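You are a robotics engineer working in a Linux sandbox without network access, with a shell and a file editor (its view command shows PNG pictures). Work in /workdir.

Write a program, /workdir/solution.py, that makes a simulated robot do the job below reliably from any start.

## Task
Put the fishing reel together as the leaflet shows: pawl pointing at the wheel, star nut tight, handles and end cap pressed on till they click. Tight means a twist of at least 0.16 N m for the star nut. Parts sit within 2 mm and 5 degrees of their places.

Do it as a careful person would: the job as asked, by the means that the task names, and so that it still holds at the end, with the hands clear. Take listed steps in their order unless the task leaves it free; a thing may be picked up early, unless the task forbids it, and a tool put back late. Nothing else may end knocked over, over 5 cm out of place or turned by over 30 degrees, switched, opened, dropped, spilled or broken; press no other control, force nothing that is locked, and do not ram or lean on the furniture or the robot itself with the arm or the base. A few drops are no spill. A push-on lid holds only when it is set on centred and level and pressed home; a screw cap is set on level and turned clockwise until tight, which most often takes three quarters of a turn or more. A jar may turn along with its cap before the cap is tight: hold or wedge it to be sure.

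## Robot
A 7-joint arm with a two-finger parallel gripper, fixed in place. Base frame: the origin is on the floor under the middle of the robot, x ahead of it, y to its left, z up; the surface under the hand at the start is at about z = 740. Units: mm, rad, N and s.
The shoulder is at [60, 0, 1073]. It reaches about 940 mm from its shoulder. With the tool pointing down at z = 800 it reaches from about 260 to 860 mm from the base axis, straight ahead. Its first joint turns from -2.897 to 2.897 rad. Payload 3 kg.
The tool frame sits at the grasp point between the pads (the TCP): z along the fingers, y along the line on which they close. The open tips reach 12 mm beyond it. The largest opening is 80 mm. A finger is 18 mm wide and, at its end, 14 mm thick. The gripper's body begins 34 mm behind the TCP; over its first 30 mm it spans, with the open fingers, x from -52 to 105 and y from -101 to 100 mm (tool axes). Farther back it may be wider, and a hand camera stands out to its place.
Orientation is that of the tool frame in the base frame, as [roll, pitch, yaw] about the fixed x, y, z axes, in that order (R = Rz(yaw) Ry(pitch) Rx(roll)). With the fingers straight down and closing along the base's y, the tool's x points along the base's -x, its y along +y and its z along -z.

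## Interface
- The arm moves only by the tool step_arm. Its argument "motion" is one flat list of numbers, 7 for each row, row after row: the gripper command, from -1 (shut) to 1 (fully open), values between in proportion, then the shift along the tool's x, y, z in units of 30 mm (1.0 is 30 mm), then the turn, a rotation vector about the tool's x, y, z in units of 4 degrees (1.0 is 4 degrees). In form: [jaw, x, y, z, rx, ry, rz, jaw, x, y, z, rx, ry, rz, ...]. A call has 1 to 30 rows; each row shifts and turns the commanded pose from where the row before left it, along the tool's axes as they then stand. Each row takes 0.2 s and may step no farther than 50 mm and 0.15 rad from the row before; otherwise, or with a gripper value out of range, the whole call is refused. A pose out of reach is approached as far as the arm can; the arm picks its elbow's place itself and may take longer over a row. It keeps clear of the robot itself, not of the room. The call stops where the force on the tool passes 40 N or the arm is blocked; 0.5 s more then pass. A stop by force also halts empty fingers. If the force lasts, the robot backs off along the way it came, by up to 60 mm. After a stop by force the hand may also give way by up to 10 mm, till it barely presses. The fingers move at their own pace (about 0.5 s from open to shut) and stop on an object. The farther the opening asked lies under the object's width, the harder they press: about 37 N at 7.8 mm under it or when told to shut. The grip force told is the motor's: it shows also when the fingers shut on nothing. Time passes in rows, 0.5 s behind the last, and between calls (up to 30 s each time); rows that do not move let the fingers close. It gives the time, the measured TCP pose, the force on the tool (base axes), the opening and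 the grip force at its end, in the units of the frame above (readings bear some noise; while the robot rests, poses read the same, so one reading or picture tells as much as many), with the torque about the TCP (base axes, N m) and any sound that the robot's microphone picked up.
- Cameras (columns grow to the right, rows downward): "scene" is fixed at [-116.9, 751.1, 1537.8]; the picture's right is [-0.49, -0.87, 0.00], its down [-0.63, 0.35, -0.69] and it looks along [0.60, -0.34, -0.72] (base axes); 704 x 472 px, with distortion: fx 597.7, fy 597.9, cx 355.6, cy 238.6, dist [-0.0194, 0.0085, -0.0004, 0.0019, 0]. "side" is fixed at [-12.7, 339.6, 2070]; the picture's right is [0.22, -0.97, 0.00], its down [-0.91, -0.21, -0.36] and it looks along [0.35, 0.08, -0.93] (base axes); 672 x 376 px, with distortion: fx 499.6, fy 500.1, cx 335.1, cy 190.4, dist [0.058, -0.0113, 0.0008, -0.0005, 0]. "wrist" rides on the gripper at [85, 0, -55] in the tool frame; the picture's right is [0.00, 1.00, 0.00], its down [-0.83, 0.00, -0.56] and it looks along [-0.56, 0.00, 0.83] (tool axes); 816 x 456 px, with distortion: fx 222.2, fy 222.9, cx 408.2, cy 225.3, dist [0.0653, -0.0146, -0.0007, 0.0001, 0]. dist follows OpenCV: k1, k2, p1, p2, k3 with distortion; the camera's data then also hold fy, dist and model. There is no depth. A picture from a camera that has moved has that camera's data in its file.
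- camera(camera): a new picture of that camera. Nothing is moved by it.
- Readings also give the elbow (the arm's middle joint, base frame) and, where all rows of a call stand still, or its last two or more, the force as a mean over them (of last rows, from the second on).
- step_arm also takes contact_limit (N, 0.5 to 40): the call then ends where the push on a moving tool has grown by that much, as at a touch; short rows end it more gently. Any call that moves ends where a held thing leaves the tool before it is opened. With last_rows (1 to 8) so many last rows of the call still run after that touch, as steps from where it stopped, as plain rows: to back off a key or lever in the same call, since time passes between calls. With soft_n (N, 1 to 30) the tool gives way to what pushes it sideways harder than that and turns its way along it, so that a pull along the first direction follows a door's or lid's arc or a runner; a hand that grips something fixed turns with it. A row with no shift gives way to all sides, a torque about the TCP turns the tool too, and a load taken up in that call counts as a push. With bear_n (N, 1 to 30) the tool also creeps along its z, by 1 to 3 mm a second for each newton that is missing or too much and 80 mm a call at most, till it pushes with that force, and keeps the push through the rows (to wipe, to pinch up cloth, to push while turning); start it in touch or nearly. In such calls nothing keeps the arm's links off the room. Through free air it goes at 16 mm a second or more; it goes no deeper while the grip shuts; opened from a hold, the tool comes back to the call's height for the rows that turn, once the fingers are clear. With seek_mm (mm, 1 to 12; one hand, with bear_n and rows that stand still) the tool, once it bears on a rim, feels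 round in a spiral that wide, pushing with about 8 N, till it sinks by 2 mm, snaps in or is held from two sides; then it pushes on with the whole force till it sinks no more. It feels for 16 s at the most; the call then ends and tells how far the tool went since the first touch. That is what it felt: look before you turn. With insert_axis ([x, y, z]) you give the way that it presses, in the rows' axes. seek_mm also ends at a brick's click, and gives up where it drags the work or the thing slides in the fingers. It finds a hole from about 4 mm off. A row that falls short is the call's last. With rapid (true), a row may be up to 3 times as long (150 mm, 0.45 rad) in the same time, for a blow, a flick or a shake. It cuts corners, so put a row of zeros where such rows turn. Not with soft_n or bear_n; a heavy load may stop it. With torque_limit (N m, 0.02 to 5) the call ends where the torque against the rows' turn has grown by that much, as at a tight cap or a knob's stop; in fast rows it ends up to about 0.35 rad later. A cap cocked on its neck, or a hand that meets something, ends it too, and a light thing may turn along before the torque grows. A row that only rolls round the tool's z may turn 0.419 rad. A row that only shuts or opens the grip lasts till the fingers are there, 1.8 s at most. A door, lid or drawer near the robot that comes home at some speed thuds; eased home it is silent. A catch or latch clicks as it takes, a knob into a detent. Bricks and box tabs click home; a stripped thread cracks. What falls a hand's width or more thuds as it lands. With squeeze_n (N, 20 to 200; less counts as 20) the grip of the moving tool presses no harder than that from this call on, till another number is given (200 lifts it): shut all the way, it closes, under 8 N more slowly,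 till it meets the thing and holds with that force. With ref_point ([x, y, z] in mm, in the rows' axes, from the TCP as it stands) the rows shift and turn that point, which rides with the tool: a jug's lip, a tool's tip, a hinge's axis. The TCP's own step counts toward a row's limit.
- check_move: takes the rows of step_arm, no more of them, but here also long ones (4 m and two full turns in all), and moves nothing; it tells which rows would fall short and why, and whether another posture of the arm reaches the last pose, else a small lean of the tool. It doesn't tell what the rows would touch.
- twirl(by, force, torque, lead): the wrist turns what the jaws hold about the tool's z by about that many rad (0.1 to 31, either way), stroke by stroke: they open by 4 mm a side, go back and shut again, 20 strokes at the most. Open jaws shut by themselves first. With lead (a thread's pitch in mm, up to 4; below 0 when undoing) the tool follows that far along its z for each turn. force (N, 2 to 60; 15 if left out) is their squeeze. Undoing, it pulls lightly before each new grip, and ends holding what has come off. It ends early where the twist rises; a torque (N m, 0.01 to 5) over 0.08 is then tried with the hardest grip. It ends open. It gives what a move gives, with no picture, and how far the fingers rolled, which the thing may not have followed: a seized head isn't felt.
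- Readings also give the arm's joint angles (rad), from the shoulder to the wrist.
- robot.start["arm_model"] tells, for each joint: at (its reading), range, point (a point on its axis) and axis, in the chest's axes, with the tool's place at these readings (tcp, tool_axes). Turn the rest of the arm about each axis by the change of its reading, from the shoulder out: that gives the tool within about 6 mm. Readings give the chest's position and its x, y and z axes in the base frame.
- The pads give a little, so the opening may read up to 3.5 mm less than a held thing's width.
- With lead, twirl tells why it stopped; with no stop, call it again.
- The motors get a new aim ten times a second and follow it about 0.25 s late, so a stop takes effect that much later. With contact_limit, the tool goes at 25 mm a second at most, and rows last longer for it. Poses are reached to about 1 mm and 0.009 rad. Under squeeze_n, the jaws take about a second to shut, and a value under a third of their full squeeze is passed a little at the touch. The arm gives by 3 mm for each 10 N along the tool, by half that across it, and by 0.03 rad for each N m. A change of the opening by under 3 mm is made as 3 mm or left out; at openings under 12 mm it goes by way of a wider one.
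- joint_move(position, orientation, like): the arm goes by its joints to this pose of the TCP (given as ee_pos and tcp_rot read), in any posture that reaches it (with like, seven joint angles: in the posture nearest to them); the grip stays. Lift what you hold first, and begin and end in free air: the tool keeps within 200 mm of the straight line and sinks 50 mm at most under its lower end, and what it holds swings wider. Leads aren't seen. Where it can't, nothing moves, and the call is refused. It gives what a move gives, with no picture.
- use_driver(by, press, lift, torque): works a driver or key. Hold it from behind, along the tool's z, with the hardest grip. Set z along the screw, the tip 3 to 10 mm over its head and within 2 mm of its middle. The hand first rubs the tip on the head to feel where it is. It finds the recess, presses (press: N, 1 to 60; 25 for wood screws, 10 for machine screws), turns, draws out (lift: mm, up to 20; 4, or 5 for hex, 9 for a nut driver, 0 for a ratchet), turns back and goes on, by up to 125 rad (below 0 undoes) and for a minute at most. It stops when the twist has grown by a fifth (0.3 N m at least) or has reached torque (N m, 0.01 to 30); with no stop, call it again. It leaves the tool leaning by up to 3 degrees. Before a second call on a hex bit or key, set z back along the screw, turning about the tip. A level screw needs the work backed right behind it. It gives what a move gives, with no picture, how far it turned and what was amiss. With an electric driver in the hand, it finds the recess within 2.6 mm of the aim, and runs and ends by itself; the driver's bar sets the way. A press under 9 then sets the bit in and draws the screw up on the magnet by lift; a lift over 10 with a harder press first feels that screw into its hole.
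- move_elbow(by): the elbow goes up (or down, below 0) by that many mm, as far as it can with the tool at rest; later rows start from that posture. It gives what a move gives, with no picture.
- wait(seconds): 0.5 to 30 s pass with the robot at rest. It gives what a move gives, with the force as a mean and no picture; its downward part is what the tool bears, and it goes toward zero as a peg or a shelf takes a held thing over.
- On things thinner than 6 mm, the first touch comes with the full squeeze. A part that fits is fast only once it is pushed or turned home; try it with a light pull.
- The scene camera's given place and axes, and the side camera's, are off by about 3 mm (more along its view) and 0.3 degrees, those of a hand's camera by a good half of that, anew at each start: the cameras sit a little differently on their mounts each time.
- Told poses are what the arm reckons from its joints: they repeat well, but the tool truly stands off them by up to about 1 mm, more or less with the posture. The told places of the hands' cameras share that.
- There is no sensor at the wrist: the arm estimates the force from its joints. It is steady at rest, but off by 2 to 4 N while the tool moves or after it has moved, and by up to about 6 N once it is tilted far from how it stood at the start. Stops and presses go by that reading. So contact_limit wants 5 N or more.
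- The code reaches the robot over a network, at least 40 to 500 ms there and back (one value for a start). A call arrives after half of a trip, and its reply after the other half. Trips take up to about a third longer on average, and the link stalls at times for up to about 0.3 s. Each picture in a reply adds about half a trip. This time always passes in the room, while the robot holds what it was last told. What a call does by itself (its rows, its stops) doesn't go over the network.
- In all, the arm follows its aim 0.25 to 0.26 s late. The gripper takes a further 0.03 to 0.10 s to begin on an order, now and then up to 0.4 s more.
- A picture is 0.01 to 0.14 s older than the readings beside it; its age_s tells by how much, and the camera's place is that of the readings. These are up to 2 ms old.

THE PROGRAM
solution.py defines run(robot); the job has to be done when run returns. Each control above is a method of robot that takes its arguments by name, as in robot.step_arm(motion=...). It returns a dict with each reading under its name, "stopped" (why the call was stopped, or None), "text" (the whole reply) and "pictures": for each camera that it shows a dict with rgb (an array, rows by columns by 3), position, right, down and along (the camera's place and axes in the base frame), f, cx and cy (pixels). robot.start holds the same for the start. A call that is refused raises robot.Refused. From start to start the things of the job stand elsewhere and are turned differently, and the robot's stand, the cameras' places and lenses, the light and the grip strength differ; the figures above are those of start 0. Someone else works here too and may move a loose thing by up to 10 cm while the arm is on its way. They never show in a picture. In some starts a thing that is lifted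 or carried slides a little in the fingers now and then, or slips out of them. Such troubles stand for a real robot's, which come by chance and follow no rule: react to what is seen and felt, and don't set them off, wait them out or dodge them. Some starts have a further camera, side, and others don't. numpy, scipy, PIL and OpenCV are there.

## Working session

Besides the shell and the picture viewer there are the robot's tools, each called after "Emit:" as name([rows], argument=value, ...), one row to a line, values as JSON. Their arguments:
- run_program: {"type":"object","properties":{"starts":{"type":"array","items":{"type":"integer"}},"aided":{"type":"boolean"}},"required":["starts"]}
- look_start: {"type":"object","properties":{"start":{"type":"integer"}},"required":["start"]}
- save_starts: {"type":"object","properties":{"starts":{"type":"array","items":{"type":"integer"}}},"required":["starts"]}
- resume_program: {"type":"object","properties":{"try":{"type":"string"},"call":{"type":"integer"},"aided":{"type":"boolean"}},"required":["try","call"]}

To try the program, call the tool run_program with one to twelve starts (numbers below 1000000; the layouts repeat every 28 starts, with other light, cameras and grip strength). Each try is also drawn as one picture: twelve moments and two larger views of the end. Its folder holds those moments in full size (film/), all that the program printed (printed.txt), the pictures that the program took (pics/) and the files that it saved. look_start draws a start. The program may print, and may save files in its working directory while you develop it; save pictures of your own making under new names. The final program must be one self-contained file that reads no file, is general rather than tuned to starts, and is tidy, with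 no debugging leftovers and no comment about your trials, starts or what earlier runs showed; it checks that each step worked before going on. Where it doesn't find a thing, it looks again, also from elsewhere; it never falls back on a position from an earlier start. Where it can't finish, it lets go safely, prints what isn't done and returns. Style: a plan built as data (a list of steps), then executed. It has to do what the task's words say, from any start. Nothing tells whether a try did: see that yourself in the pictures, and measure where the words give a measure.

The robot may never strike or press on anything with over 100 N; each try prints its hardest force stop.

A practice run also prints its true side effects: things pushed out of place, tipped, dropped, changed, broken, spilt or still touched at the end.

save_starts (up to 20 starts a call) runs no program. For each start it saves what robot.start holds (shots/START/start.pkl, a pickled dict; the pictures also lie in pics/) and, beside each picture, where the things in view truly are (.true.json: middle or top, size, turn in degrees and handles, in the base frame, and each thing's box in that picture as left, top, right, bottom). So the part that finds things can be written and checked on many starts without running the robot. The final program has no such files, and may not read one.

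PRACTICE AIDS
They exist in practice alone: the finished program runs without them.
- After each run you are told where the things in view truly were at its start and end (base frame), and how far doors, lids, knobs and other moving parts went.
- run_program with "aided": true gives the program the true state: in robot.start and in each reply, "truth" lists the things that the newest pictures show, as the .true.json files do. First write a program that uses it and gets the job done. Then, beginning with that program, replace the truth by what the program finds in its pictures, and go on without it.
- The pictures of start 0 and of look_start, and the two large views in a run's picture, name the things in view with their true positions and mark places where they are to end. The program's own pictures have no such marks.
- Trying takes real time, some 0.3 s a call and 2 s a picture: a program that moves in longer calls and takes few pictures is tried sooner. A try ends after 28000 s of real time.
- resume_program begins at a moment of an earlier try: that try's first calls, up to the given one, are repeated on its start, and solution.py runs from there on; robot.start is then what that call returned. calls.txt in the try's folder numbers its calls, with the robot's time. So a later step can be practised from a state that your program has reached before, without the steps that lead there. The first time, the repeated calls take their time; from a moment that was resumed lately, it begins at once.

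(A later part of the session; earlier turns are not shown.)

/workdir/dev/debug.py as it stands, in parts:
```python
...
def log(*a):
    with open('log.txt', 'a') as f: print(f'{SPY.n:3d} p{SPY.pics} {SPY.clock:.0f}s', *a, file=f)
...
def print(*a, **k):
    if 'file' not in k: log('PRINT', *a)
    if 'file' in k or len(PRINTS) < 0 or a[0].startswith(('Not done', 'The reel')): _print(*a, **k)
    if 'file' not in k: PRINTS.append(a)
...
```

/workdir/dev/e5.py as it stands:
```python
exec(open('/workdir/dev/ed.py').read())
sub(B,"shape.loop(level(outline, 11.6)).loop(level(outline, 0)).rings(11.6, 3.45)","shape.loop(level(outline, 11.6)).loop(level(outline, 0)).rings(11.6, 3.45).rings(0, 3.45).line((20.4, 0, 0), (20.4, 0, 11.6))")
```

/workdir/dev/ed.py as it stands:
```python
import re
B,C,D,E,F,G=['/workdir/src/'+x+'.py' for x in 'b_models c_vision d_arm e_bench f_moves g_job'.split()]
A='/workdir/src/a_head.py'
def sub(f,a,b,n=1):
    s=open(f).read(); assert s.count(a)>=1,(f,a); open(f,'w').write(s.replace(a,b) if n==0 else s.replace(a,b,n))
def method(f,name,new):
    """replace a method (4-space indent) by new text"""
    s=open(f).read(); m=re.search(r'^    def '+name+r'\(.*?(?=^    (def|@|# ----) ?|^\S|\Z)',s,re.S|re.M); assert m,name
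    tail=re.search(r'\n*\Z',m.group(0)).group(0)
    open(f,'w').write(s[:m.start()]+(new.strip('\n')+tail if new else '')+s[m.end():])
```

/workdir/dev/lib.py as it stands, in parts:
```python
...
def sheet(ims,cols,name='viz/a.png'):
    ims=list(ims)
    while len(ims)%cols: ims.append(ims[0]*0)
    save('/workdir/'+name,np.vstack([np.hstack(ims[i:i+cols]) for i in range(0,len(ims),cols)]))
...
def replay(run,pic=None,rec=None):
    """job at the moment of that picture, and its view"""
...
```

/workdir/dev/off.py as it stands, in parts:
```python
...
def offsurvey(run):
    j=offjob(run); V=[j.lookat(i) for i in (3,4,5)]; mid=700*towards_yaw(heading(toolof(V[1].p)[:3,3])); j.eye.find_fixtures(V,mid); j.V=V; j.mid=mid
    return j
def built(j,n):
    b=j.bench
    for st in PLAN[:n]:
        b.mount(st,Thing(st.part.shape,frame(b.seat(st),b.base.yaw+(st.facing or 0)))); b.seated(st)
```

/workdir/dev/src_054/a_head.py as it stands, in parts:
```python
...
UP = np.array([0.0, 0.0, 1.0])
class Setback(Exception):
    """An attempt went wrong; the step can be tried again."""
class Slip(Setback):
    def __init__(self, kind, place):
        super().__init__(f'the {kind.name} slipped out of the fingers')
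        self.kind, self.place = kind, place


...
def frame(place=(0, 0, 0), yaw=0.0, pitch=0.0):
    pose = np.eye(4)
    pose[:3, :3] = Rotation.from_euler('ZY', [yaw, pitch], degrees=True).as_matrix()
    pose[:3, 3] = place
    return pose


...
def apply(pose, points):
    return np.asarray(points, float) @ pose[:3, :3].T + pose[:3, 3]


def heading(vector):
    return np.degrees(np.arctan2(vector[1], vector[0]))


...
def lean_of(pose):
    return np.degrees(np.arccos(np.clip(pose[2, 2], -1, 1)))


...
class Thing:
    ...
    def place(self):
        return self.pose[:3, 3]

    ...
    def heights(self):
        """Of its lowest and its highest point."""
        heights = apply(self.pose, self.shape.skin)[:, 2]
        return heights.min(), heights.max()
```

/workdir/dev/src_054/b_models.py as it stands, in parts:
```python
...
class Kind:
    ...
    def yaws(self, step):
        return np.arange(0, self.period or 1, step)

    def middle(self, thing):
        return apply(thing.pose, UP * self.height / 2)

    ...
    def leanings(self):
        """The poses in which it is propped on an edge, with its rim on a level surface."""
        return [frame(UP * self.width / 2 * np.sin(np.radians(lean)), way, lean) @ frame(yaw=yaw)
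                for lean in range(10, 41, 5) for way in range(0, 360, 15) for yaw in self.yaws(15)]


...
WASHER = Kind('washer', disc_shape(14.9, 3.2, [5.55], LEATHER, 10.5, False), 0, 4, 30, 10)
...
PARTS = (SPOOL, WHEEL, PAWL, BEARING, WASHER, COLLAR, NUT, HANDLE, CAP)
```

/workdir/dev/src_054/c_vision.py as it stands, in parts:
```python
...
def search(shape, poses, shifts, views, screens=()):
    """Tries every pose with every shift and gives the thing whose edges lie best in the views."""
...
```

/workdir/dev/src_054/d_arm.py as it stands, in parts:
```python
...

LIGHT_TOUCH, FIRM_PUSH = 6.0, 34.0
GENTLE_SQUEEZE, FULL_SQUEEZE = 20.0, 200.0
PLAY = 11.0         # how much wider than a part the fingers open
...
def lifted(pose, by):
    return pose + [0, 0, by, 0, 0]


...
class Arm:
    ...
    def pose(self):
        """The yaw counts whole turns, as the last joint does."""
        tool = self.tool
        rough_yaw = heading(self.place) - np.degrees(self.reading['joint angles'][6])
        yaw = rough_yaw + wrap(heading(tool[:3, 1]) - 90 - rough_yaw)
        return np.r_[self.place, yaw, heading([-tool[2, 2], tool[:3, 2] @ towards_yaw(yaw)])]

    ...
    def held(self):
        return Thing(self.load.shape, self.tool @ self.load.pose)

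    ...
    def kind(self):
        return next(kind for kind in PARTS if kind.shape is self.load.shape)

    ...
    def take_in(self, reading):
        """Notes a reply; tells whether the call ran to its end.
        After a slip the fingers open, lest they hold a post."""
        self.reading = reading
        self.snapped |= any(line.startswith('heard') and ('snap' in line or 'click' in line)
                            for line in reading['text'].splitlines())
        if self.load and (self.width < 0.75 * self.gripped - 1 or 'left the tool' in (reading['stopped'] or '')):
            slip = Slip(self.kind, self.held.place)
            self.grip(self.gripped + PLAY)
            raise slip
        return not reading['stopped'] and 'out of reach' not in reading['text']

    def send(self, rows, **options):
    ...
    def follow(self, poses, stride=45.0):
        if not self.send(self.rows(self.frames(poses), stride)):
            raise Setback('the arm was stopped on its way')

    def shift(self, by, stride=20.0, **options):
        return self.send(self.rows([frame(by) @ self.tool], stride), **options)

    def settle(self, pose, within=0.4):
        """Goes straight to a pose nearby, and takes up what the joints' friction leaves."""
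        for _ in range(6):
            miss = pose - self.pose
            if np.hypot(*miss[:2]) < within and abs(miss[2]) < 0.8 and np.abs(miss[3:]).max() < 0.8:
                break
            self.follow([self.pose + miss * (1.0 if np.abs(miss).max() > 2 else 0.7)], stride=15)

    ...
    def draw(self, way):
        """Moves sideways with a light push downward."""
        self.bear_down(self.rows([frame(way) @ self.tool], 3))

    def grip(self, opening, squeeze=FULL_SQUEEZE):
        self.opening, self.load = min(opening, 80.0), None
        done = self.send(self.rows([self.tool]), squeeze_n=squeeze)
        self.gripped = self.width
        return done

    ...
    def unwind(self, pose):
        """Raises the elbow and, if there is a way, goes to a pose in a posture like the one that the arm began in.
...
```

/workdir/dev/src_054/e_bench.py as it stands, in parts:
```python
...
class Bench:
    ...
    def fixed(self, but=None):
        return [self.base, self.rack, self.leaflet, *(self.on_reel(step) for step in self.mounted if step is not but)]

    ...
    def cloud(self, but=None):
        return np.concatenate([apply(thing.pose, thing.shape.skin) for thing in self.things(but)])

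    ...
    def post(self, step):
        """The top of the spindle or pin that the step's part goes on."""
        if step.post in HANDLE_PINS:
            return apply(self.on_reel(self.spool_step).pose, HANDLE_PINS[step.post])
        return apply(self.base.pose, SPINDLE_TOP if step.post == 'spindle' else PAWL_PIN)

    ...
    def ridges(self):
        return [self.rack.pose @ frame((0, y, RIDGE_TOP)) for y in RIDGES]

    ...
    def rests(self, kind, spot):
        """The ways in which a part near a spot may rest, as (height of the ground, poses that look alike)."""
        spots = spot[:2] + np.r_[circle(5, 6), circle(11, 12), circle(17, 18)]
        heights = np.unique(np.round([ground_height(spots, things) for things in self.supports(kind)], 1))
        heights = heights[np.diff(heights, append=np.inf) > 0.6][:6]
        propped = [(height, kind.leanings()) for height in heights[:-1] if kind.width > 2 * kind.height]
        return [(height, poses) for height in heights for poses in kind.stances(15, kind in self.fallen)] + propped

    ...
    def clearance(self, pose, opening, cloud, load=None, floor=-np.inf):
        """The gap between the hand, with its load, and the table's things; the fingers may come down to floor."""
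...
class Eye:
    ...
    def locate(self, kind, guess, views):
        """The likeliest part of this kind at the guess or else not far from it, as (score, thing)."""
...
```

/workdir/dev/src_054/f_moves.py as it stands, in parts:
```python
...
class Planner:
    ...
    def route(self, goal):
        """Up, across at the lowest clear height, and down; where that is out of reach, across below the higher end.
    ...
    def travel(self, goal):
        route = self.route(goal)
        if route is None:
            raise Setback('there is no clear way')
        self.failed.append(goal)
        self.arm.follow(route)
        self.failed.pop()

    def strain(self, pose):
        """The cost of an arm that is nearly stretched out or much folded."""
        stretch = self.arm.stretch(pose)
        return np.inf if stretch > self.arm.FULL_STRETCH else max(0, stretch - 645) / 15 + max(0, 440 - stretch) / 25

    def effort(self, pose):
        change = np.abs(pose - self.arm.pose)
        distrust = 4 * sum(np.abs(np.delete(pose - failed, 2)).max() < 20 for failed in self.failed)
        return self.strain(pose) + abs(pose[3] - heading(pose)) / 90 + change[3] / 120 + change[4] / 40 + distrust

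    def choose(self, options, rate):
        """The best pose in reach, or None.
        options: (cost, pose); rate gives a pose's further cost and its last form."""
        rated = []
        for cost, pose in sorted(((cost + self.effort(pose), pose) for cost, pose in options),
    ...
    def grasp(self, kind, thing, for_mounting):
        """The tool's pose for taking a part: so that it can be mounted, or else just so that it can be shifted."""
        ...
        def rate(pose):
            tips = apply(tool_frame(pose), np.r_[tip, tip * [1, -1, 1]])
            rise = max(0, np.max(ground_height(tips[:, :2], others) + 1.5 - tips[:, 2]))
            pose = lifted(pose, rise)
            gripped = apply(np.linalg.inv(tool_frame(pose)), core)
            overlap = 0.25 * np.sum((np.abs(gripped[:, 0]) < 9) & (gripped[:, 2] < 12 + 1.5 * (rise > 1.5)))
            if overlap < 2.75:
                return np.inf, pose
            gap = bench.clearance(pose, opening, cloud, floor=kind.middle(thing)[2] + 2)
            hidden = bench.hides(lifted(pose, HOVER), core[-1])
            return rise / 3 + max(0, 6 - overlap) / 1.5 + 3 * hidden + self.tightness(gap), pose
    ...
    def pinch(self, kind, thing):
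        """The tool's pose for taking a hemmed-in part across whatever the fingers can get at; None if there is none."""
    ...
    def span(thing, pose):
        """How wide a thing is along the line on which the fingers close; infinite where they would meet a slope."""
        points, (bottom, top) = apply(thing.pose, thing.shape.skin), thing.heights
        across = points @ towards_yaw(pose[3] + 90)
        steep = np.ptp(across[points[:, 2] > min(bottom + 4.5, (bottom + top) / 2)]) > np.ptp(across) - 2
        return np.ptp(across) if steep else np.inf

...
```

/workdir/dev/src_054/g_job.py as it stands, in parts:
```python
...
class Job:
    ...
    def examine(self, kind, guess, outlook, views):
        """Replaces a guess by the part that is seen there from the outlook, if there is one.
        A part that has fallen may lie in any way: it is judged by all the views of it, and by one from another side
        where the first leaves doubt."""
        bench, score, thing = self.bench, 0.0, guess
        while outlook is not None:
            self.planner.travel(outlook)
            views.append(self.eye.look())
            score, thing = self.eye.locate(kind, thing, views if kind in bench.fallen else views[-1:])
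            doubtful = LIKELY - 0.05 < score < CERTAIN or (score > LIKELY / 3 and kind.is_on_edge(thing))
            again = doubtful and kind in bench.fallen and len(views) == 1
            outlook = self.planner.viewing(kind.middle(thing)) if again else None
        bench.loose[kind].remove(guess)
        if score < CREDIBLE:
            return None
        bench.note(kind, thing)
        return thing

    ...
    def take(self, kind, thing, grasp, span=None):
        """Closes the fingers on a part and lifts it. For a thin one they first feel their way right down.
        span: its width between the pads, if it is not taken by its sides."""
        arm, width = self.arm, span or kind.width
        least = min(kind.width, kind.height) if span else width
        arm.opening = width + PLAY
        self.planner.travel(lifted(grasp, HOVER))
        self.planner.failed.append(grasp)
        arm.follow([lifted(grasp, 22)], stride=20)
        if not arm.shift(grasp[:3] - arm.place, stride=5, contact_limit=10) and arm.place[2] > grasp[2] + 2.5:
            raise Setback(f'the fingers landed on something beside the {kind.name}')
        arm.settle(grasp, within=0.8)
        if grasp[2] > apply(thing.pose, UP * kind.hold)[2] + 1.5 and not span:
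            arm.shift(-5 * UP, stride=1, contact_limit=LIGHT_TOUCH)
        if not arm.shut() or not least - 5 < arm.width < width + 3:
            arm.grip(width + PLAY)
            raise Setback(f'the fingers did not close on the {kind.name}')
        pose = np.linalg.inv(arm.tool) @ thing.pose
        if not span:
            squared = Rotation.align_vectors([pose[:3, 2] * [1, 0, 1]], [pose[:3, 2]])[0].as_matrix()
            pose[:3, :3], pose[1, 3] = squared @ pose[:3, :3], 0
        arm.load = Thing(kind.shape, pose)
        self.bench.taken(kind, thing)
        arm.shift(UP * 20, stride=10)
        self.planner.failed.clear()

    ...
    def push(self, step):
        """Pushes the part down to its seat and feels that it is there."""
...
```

View /workdir/viz/a.png

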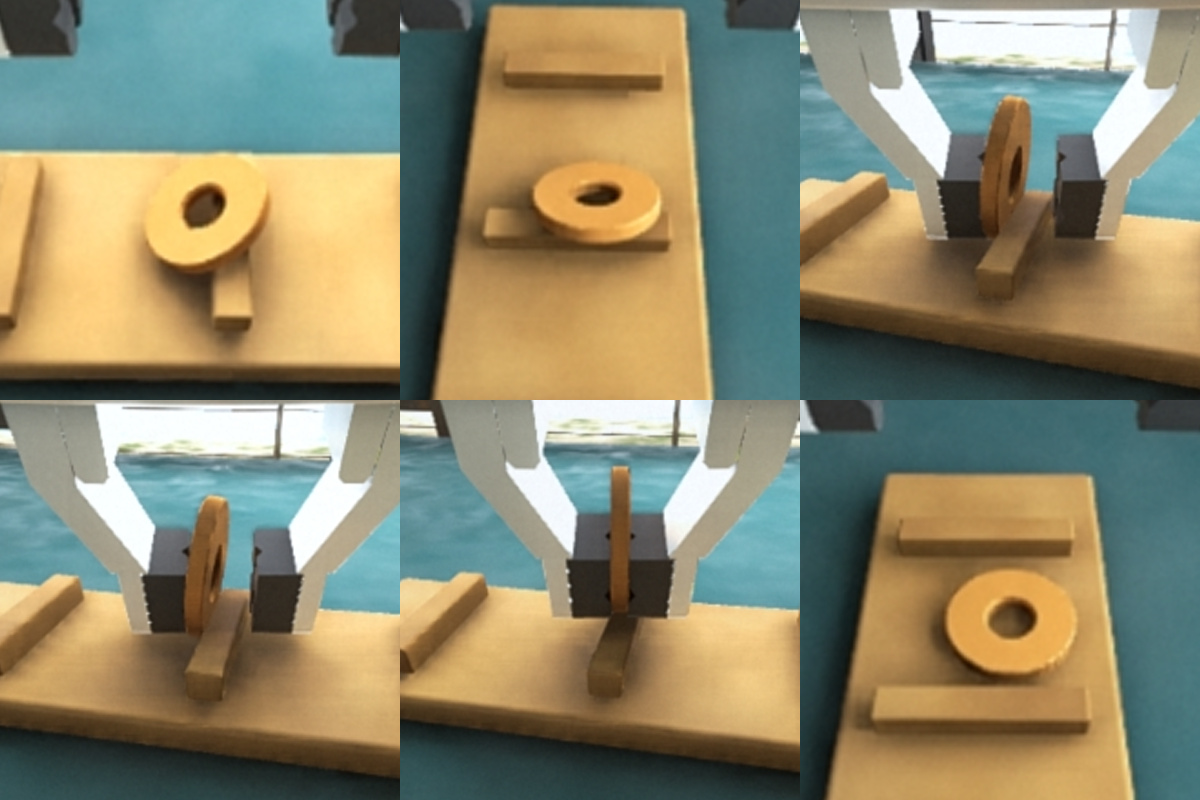

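```bash
cd /workdir/dev && export OMP_NUM_THREADS=1 && cat > t71.py <<'E'
from off import *
j=offsurvey('055_start198'); b=j.bench; built(j,5); b.loose={k:[] for k in PARTS}
print(b.base.place,b.rack.place,b.rack.yaw)
g=Thing(WASHER.shape,b.ridges()[1]); ims=[]
for i in (30,31):
    v=j.lookat(i,41); s,t=j.eye.locate(WASHER,g,[v]); b.loose[WASHER]=[t]; g=t
    print(i,round(s,2),WASHER.middle(t),'lean',lean_of(t.pose),heading(t.pose[:3,2]),'rack',b.rack.place,b.rack.yaw,'local',apply(np.linalg.inv(b.rack.pose),WASHER.middle(t)))
    j.arm.opening=41
    print('  grasp',j.planner.grasp(WASHER,t,True),j.planner.grasp(WASHER,t,False)); p=j.planner.pinch(WASHER,t); print('  pinch',p, p is not None and j.planner.span(t,p))
    ims.append(draw(v.p,v,[t],b.fixed(),size=300,pad=22))
sheet(ims,2)
E
python3 t71.py; grep -h "measure washer" ../runs/05[34]_*/log.txt ../runs/049_*/log.txt | grep -v "lean 0" | cut -c1-140 | head -30; grep -l "plan pinch" ../runs/0[45]*/log.txt | wc -l; grep -A3 -h "plan pinch" ../runs/049*/log.txt ../runs/05*/log.txt | cut -c1-130 | head -40
```

```text
[587.18 472.85 740.  ] [459.8  655.94 740.  ] 44.840521124871714
30 0.65 [458.09 664.53 756.03] lean 26.917288988994127 136.74741933044152 rack [458.78 658.38 740.  ] 44.90206025544824 local [ 3.86  4.85 16.03]
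  grasp [455.45 667.01 768.2  136.75  -2.92] [455.45 667.01 768.5  136.75   0.  ]
  pinch [458.09 664.53 762.58  60.    14.  ] 27.97862226128253
31 0.62 [458.4  664.86 754.14] lean 18.556430136937408 130.1152736910581 rack [459.5 657.9 740. ] 45.03368629474418 local [ 4.15  5.7  14.14]
  grasp None None
  pinch [457.11 660.03 762.58  75.    14.  ] 29.332604967946168
191 p30 326s   measure washer 1 0.28 [698.7 -16.  851.9] lean 88
191 p30 326s   measure washer 1 0.21 [632.1 -99.5 783. ] lean 87
184 p29 327s   measure washer 1 0.08 [458.  678.9 758.8] lean 41
184 p29 327s   measure washer 1 0.79 [459.1 664.3 755.9] lean 27
184 p29 327s   measure washer 1 0.0 None
187 p30 336s   measure washer 1 0.82 [459.4 666.1 755.8] lean 26
190 p29 352s   measure washer 1 0.88 [747.  196.2 756.1] lean 27
193 p30 358s   measure washer 1 0.81 [746.6 197.7 756.1] lean 27
176 p28 268s   measure washer 1 0.83 [472.1 666.7 756.3] lean 28
179 p29 273s   measure washer 1 0.71 [469.9 666.5 756.5] lean 29
210 p38 348s   measure washer 1 0.89 [694.9 246.  755.9] lean 26 ERR [ 0.9 -0.  -0.1] tilt 26
213 p39 353s   measure washer 1 0.81 [695.2 246.4 755.9] lean 26 ERR [ 1.2  0.4 -0.1] tilt 26
208 p34 331s   measure washer 1 0.92 [754.1 245.3 756.2] lean 28 ERR [ 0.1  0.3 -0.8] tilt 27
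211 p35 337s   measure washer 1 0.86 [753.9 244.7 756. ] lean 27 ERR [-0.1 -0.3 -1. ] tilt 27
230 p38 365s   measure washer 1 0.35 [739.9 239.  770. ] lean 87 ERR [ 88.9 116.   28. ] tilt 180 dyaw 8
296 p51 465s   measure washer 1 0.0 [711.9 197.3 759.2] lean 44 ERR [-25.1  22.3  17.2] tilt 0
208 p37 359s   measure washer 1 0.88 [696.2 245.9 755.9] lean 26 ERR [ 1.2 -0.1 -0.1] tilt 26
211 p38 364s   measure washer 1 0.93 [695.2 247.6 755.6] lean 25 ERR [ 0.2  1.6 -0.4] tilt 26
230 p41 392s   measure washer 1 0.36 [682.6 245.1 762.5] lean 88 ERR [-14.4 -21.9  12.5] tilt 0 dyaw 159
230 p41 392s   measure washer 1 0.36 [693.9 293.4 762.5] lean 87 ERR [-3.1 26.4 12.5] tilt 0 dyaw -121
207 p38 333s   measure washer 1 0.87 [698.7 194.7 756.2] lean 28 ERR [ 0.7 -0.3 -0.8] tilt 27
210 p39 338s   measure washer 1 0.82 [697.4 195.2 755.9] lean 26 ERR [-0.6  0.2 -1.1] tilt 27
230 p42 364s   measure washer 1 0.28 [682.2 186.7 770. ] lean 88 ERR [-14.8 -52.3  13. ] tilt 180 dyaw -17
230 p42 364s   measure washer 1 0.39 [662.9 245.5 762.5] lean 87 ERR [-34.1   6.5   5.5] tilt 180 dyaw 171
187 p29 265s   measure washer 1 0.89 [747.  196.6 756.3] lean 28
190 p30 270s   measure washer 1 0.82 [746.5 197.4 755.9] lean 26
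175 p30 272s   measure washer 1 0.83 [473.4 663.  756. ] lean 27
178 p31 278s   measure washer 1 0.76 [473.  663.9 755.7] lean 25
197 p31 286s   measure washer 1 0.9 [695.5 247.2 755.7] lean 25
200 p32 291s   measure washer 1 0.84 [694.9 247.5 755.4] lean 24
31
 82 p17 144s   plan pinch [472.3 429.9 754.   45.    0. ] 
 88 p17 156s   took w 24.0
 89 p17 156s   plan parking [450.  325.  754.5  60.    0.1] 
 91 p17 164s    step_ [450.1 325.8 754.1] F [-0.7  0.   0.1] w 23.9 stopped in row 14: TOUCH  
--
489 p87 1025s   plan pinch [564.7 503.  837.8 135.  -14. ] 
495 p87 1041s    step_ [560.9 506.  856. ] F [-8.7  4.7 -3.9] w 19.7   
495 p87 1041s   took w 19.7
496 p87 1041s   plan parking [375.  525.  755.7 120.  -11.1] 
--
473 p116 937s   plan pinch [697.6 281.7 761.5  15.    0. ] 
479 p116 953s   took w 27.1
480 p116 953s   plan parking [575.  275.  754.2  30.   -6.4] 
484 p116 963s    step_ [574.6 275.3 753.2] F [-1.  -0.2  1.9] w 27.1 stopped in row 14: TOUCH  
--
535 p126 1050s   plan pinch [569.1  39.8 784.2 -15.   28. ] 
542 p126 1070s    step_ [569.2  39.9 785.2] F [-1.   0.9  9.9] w 45.1   
543 p126 1072s    step_ [569.2  39.9 785.1] F [-1.4  0.6 12.4] w 45.1   
544 p126 1073s    step_ [569.3  39.9 785.1] F [-1.5  0.  14.5] w 45.1   
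--
435 p86 905s   plan pinch [651.4   6.7 837.8  90.  -14. ] 
441 p86 922s   took w 20.5
442 p86 922s   plan parking [575.  175.  755.9  90.  -11.4] 
445 p86 930s    step_ [575.2 175.2 753.9] F [0.6 1.5 0.4] w 20.1 stopped in row 14: TOUCH  
--
506 p119 962s   plan pinch None 
507 p119 962s   plan dragging (array([654.9, 524.7, 811.7,  50. ,  14. ]), array([ 42.4, -42.4,   0. ])) 
513 p119 984s   plan grasp None (True,)
513 p119 984s   plan grasp None (False,)
--
217 p41 310s   plan pinch None 
217 p41 310s   plan dragging None 
217 p41 310s PRINT bearing on the spindle: the bearing is out of reach
218 p41 310s   plan grasp [413.4 598.6 837.6  45.    8. ] (True,)
--
235 p47 346s   plan pinch None 
235 p47 346s   plan dragging None 
235 p47 346s PRINT bearing on the spindle: the bearing is out of reach
236 p47 346s   plan grasp [413.4 598.9 837.6  45.    8. ] (True,)
--
```

```bash
cd /workdir && export OMP_NUM_THREADS=1 && python3 - <<'E'
exec(open('/workdir/dev/ed.py').read())
sub(A,'''    def __init__(self, kind, place):
        super().__init__(f'the {kind.name} slipped out of the fingers')
''','''    """A part has left the hand near a place."""

    def __init__(self, kind, place, how):
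        super().__init__(f'the {kind.name} {how}')
''')
sub(D,"LIGHT_TOUCH, FIRM_PUSH = 6.0, 34.0","LIGHT_TOUCH, SNAG, FIRM_PUSH = 6.0, 18.0, 34.0")
sub(D,'''        """Notes a reply; tells whether the call ran to its end.
        After a slip the fingers open, lest they hold a post."""
''','''        """Notes a reply; tells whether the call ran to its end."""
''')
sub(D,'''            slip = Slip(self.kind, self.held.place)
            self.grip(self.gripped + PLAY)
            raise slip
        return not reading['stopped'] and 'out of reach' not in reading['text']
''','''            self.lose('slipped out of the fingers')
        return not reading['stopped'] and 'out of reach' not in reading['text']

    def lose(self, how):
        """Gives up the load. The fingers open, lest they hold something fixed."""
        slip = Slip(self.kind, self.held.place, how)
        self.grip(self.gripped + PLAY)
        raise slip
''')
sub(D,'''    def settle(self, pose, within=0.4):
''','''    def creep(self, rise):
        """Goes slowly up or down among things, and no farther where it snags; a load that is held down is let go.
        The first stop may be no more than the easing of a push."""
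        height = self.place[2] + rise
        for _ in range(2):
            self.shift((height - self.place[2]) * UP, stride=5, contact_limit=SNAG)
            if not self.reading['stopped']:
                return
        if self.load and rise > 0:
            self.lose('could not be lifted')
        raise Setback('the hand is held back')

    def settle(self, pose, within=0.4):
''')
sub(F,'''        self.failed.append(goal)
        self.arm.follow(route)
        self.failed.pop()
''','''        self.failed.append(goal)
        self.drive(route)
        self.failed.pop()

    def drive(self, route):
        """Follows a route. Close to things, the hand leaves and arrives at a creep."""
        arm, bench, corners = self.arm, self.bench, [self.arm.pose, *route]

        def leeway(end, corner):
            close = bench.base and bench.clearance(end, arm.opening, bench.cloud(), arm.load) < 25
            return min(corner[2] - end[2], 30) if close and corner[2] > end[2] + 1 else 0
        rise, fall = leeway(*corners[:2]), leeway(corners[-1], corners[-2])
        if rise:
            arm.creep(rise)
        arm.follow([*route[:-1], lifted(route[-1], fall)])
        if fall:
            arm.creep(-fall)
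''')
sub(G,'''                arm.follow(route)
                arm.unwind(aloft)
''','''                self.planner.drive(route)
                arm.unwind(aloft)
''')
sub(G,'''                arm.follow(route)
                views.append''','''                self.planner.drive(route)
                views.append''')
sub(G,'''        arm.follow([lifted(grasp, 22)], stride=20)
        if not arm.shift''','''        arm.creep(grasp[2] + 22 - arm.place[2])
        if not arm.shift''')
sub(G,'''        arm.shift(UP * 20, stride=10)
        self.planner.failed.clear()''','''        arm.creep(20)
        self.planner.failed.clear()''')
sub(G,'''        A part that has fallen may lie in any way: it is judged by all the views of it, and by one from another side
        where the first leaves doubt."""
        bench, score, thing = self.bench, 0.0, guess
''','''        A part that has fallen or is propped up is judged by all the views of it; one that has fallen is also
        viewed from another side where the first view leaves doubt."""
        bench, score, thing = self.bench, 0.0, guess
        askew = kind in bench.fallen or 8 < lean_of(guess.pose) < 60
''')
sub(G,"views if kind in bench.fallen else views[-1:])","views if askew else views[-1:])")
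E
cd dev && cat > t71.py <<'E'
from off import *
j=offsurvey('055_start198'); b=j.bench; built(j,5); b.loose={k:[] for k in PARTS}
g=Thing(WASHER.shape,b.ridges()[1]); V=[]
for i in (30,31):
    V.append(j.lookat(i,41)); s,t=j.eye.locate(WASHER,g,V); b.loose[WASHER]=[t]; g=t
    j.arm.opening=41
    print(i,round(s,2),WASHER.middle(t),'lean',lean_of(t.pose),heading(t.pose[:3,2]),'grasp',j.planner.grasp(WASHER,t,True))
import re
for d in sorted(glob.glob('/workdir/runs/049*')+glob.glob('/workdir/runs/05[034]*')):
    L=[(int(m[1]),m[2]) for l in open(d+'/log.txt') for m in [re.search(r'p(\d+) \d+s +measure washer 1 0\.[6-9]\d* \[([^\]]+)\] lean 2\d',l)] if m]
    if len(L)>=2 and L[1][0]==L[0][0]+1:
        run=d.split('/')[-1]; j0,v0=replay(run,L[0][0]); j,v=replay(run,L[1][0]); g=j.bench.loose[WASHER][0]; o=[]
        for V in ([v],[v0,v]):
            s,t=j.eye.locate(WASHER,g,V); j.bench.loose[WASHER]=[t]; j.arm.opening=41
            o.append(f'{s:.2f} {WASHER.middle(t).round(1)} {lean_of(t.pose):.0f} {j.planner.grasp(WASHER,t,True) is not None}')
        print(run,*o,sep=' | ')
E
python3 t71.py; grep -h " spool \[" ../runs/05[04]_*/log.txt | python3 -c "
import sys,re,numpy as np
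E=[]
for l in sys.stdin:
    m=re.search(r'\] \[(-?[\d.]+)\] \[(-?[\d.]+)\]',l)
    if m: E.append((float(m[1])-float(m[2])+90)%180-90)
E=np.array(E); print(len(E),E.mean(),E.std(),np.percentile(np.abs(E),[50,90,99,100]))"; grep -n "spool" debug.py | cut -c1-260
```

```text
30 0.65 [458.09 664.53 756.03] lean 26.917288988994127 136.74741933044152 grasp [455.45 667.01 768.2  136.75  -2.92]
31 0.67 [458.05 664.77 755.97] lean 26.63921510872073 134.28081089029087 grasp [455.55 667.34 768.23 134.28  -2.64]
049_start143 | 0.82 [746.5 197.4 755.9] 26 True | 0.82 [746.7 197.3 755.8] 26 True
049_start146 | 0.76 [473.  663.9 755.7] 25 True | 0.79 [473.  663.9 755.7] 25 True
049_start151 | 0.84 [694.9 247.5 755.4] 24 True | 0.88 [694.9 247.5 755.4] 24 True
049_start152 | 0.80 [753.5 245.4 756.1] 27 True | 0.85 [753.5 245.4 756.1] 27 True
050_start157 | 0.76 [696.  246.5 755.7] 25 True | 0.80 [695.9 246.5 755.7] 25 True
050_start162 | 0.84 [699.  195.9 755.9] 26 True | 0.88 [699.1 195.9 756.1] 27 True
050_start166 | 0.84 [461.8 670.  755.4] 24 False | 0.87 [461.8 670.  755.4] 24 False
053_start170 | 0.82 [459.4 666.1 755.8] 26 True | 0.71 [459.7 666.  754.1] 18 False
053_start171 | 0.81 [746.6 197.7 756.1] 27 True | 0.86 [746.6 197.7 756.1] 27 True
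053_start174 | 0.71 [469.9 666.5 756.5] 29 True | 0.78 [470.  666.5 756.5] 29 True
054_start179 | 0.81 [695.2 246.4 755.9] 26 True | 0.84 [695.2 246.4 755.9] 26 True
054_start180 | 0.86 [753.9 244.7 756. ] 27 True | 0.89 [753.9 244.7 756. ] 27 True
054_start185 | 0.93 [695.2 247.6 755.6] 25 True | 0.90 [695.2 247.6 755.6] 25 True
054_start190 | 0.82 [697.4 195.2 755.9] 26 True | 0.82 [697.4 195.1 756.1] 27 True
182 0.06593406593406562 0.6764840877119166 [0.3   0.9   2.619 2.8  ]
67:hook(Eye, 'refit_spool', lambda s, out, *a: log('  spool', np.round(FITS[-2:], 2), [float(round(heading(p[:, 0]), 1)) for k, p in s.bench.mounted.items() if k.part is SPOOL], [round(wrap(t['yaw'] - s.bench.base.yaw - 90, 180) + 90) for t in SPY.truth if t['
73:hook(Arm, 'grip', None, lambda s, *w: s.load and (JOB.bench.spool_step or PLAN[STEP[0]].post not in HANDLE_PINS) and log('  release', s.held.place - JOB.bench.post(PLAN[STEP[0]])))
```

```bash
cd /workdir && export OMP_NUM_THREADS=1 && awk '/STEP 5/{f=1} /STEP 6/{f=0} f' runs/050_start166/log.txt | head -16 | cut -c1-150; python3 - <<'E'
exec(open('/workdir/dev/ed.py').read())
sub(B,'''        """The poses in which it is propped on an edge, with its rim on a level surface."""
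        return [frame(UP * self.width / 2 * np.sin(np.radians(lean)), way, lean) @ frame(yaw=yaw)
                for lean in range(10, 41, 5) for way in range(0, 360, 15) for yaw in self.yaws(15)]
''','''        """The poses in which it is propped on an edge, with its rim on a level surface, in groups of like slope."""
        return [[frame(UP * self.width / 2 * np.sin(np.radians(lean)), way, lean) @ frame(yaw=yaw)
                 for lean in leans for way in range(0, 360, 15) for yaw in self.yaws(15)]
                for leans in ((10, 15, 20), (25, 30), (35, 40))]
''')
sub(E,'''        propped = [(height, kind.leanings()) for height in heights[:-1] if kind.width > 2 * kind.height]
''','''        propped = list(itertools.product(heights[:-1], kind.leanings())) if kind.width > 2 * kind.height else []
''')
sub(F,'''            if overlap < 2.75:
''','''            if overlap < (2.75 if self.failed else 1.75):
''')
E
cd dev; python3 t71.py; cd ..; python3 - <<'E'
import glob,re
for d in sorted(glob.glob('/workdir/runs/05[04]_*')):
    o=[]
    for l in open(d+'/log.txt'):
        m=re.search(r'spool \[[^\]]*\] \[(-?[\d.]+)\] \[(-?[\d.]*)\]',l)
        if m: o.append(f'{float(m[1])%180-90:.1f}'+(f'({int(m[2])-90})' if m[2] else ''))
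        if re.search(r'STEP (8|9|10)',l): o.append('|')
    print(d[-3:],' '.join(o)[:200])
E
```

```text
364 p56 562s STEP 5 washer on the spindle
365 p56 562s   plan grasp [462.3 671.3 763.6  45.   16. ] (True,)
367 p57 566s   measure washer 1 0.91 [462.7 670.3 755.5] lean 25 ERR [ 0.7  1.3 -0.5] tilt 25
367 p57 566s   plan grasp None (True,)
368 p57 566s   plan grasp [460.3 672.6 764.4 136.1  24. ] (False,)
370 p58 572s   measure washer 1 0.84 [461.8 670.  755.4] lean 24 ERR [-0.2  1.  -0.6] tilt 25
370 p58 572s   plan grasp None (True,)
371 p58 572s   plan grasp [459.5 672.3 763.6 134.7  16. ] (False,)
378 p58 581s   took w 29.3
379 p58 581s   plan parking [225.  600.  754.9  90.   30. ] 
383 p58 590s    step_ [225.1 600.3 755.3] F [ 0.2 -2.   1.7] w 28.7 stopped in row 14: TOUCH  
383 p58 590s   release [-362.3  123.3 -134.8]
386 p58 592s   plan grasp [225.1 599.6 755.3  87.5 -10.5] (True,)
388 p59 595s   measure washer 1 0.93 [225.  594.7 742. ] lean 0 ERR [-0.  -0.3  0. ] tilt 0
389 p59 595s   plan grasp [225.  594.7 753.5  75.    0. ] (True,)
391 p60 598s   measure washer 1 0.93 [225.1 595.1 742. ] lean 0 ERR [0.1 0.1 0. ] tilt 0
30 0.66 [458.2 664.8 755.7] lean 25.413512423754565 139.04471746649037 grasp [455.61 667.05 768.19 139.04  -5.41]
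31 0.71 [458.31 664.57 756.36] lean 28.475906133127914 135.0709814363358 grasp [455.61 667.26 768.03 135.07  -4.48]
049_start143 | 0.82 [746.5 197.2 756.2] 28 True | 0.86 [746.5 197.3 756.2] 28 True
049_start146 | 0.76 [473.  663.9 755.7] 25 True | 0.79 [473.  663.9 755.7] 25 True
049_start151 | 0.84 [694.9 247.5 755.4] 24 True | 0.88 [694.9 247.5 755.4] 24 True
049_start152 | 0.80 [753.5 245.4 756.1] 27 True | 0.85 [753.5 245.2 756.3] 28 True
050_start157 | 0.76 [696.  246.5 755.7] 25 True | 0.82 [696.  246.2 756. ] 27 True
050_start162 | 0.84 [699.  195.9 755.9] 26 True | 0.88 [699.1 195.9 756.1] 27 True
050_start166 | 0.84 [461.7 670.2 755.3] 24 True | 0.87 [461.8 670.  755.4] 24 True
053_start170 | 0.82 [459.4 666.1 755.8] 26 True | 0.80 [459.5 666.  756.1] 27 True
053_start171 | 0.82 [746.7 197.5 756.3] 28 True | 0.86 [746.6 197.7 756.1] 27 True
053_start174 | 0.77 [469.8 666.7 756.4] 28 True | 0.80 [469.9 666.7 756.4] 29 True
054_start179 | 0.82 [695.2 246.1 756.2] 28 True | 0.86 [695.2 246.2 756.2] 28 True
054_start180 | 0.86 [753.9 244.7 756. ] 27 True | 0.89 [753.9 244.7 756. ] 27 True
054_start185 | 0.93 [695.2 247.6 755.6] 25 True | 0.90 [695.2 247.6 755.6] 25 True
054_start190 | 0.82 [697.4 195.2 755.9] 26 True | 0.83 [697.4 195.  756.3] 28 True
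155 | 0.6(1) 1.8(1) | 0.7(1) 1.3(1) 0.8(1) 0.3(0) | 0.4(0)
156 | -0.4(-1) -1.9(-2) -0.9(-1) | -1.1(-1) -1.0(-1) -1.8(-2) -2.0(-2) | -2.1(-2)
157 | -0.3(0) -0.5(0) -0.1(0) 0.0(0) 1.4(2) | 2.6(2) 2.7(2) -1.3(-2) -1.4(-2) -1.6(-2) | -1.9(-2)
158 | -0.6(-1) -0.7(-1) -0.3(0) | 0.3(0) -1.7(0) -0.2(0) -0.2(0) -0.4(0) | -0.3(0)
159 | -0.1(0) -0.1(0) 2.6(0) 0.0(0) 0.2(0) | -0.1(0) -1.5(-2) | -1.6(-2)
160 | -10.4(-11) -10.5(-11) -11.5(-11) 0.3(0) -0.8(0) | -0.2(0) 0.0(0) -0.6(0) 0.2(0) | -0.1(0)
161 |
162 | 0.3(0) -0.8(0) | -0.4(0) -0.1(0) 0.1(0) -0.8(-1) | -0.8(-1)
163 | 0.3(0) 0.8(0) 1.5(0) 0.8(2) |
164 
165 | -0.2(0) 0.0(0) -0.1(0) -0.9(-1) -0.1(0) | 0.0(0) -0.5(0) | -0.3(0)
166 | 0.8(1) 0.8(1) 0.9(1) 1.4(2) | 1.3(2) -0.6(-1) -0.7(-1) | 1.4(1) 1.3(1)
179 | -1.2(-1) 0.1(-1) -0.6(-1) -0.5(-1) 1.8(1) 1.0(1) | 0.6(1) 1.2(1) -2.1(-2) -2.4(-2) | -2.3(-2)
180 | 0.1(0) 0.5(1) | 0.1(1) 0.4(1) 0.9(1) -0.6(-1) | -0.9(-1)
181 | -2.4(-2) -2.7(-2) -2.7(-2) 0.8(0) 0.3(0) | 2.1(0) 0.1(0) 1.9(0) -0.1(0) 0.1(0) -0.2(0) | -0.1(0)
182 | 0.0(0) 0.1(0) 1.7(-1) -1.0(-1) 1.8(-1) -1.2(-1) -1.4(0) | -1.2(0) -0.3(0) 0.7(0) 0.4(0) | 0.3(0)
183 | -0.2(0) -1.4(-1) | -1.3(-1) -1.3(-1) -1.2(-1) -0.6(-1) | -0.5(-1)
184 | 0.2(0) 0.8(1) | 0.8(1) 1.0(1)
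185 | 0.1(0) 0.0(0) 0.7(1) | 0.1(1) 1.5(1) 1.2(1) -0.5(-1) -0.7(-1) | -0.7(-1)
186 | 1.6(1) 1.6(1) 1.7(1) 3.7(3) 3.8(3) -1.7(-1) -1.6(-1) | -1.6(-1) -1.6(-1) -1.7(-1) -0.9(-1) | -0.9(-1)
187 | 1.2(0) 0.3(0) 1.8(1) | 0.7(1) 0.8(1) 1.2(1) 1.3(1) | 1.1(1)
188 | -0.1(0) 1.1(0) -0.2(1) | 0.1(1) -1.5(-1) -1.5(-1) | -1.5(-1)
189 | 0.5(0) 1.1(2) | 1.0(2) 3.7(2) 1.7(2) 4.6(2) 1.6(2) 1.8(2) 2.6(3) -0.1(0) -0.1(0) | -0.1(0)
190 
```

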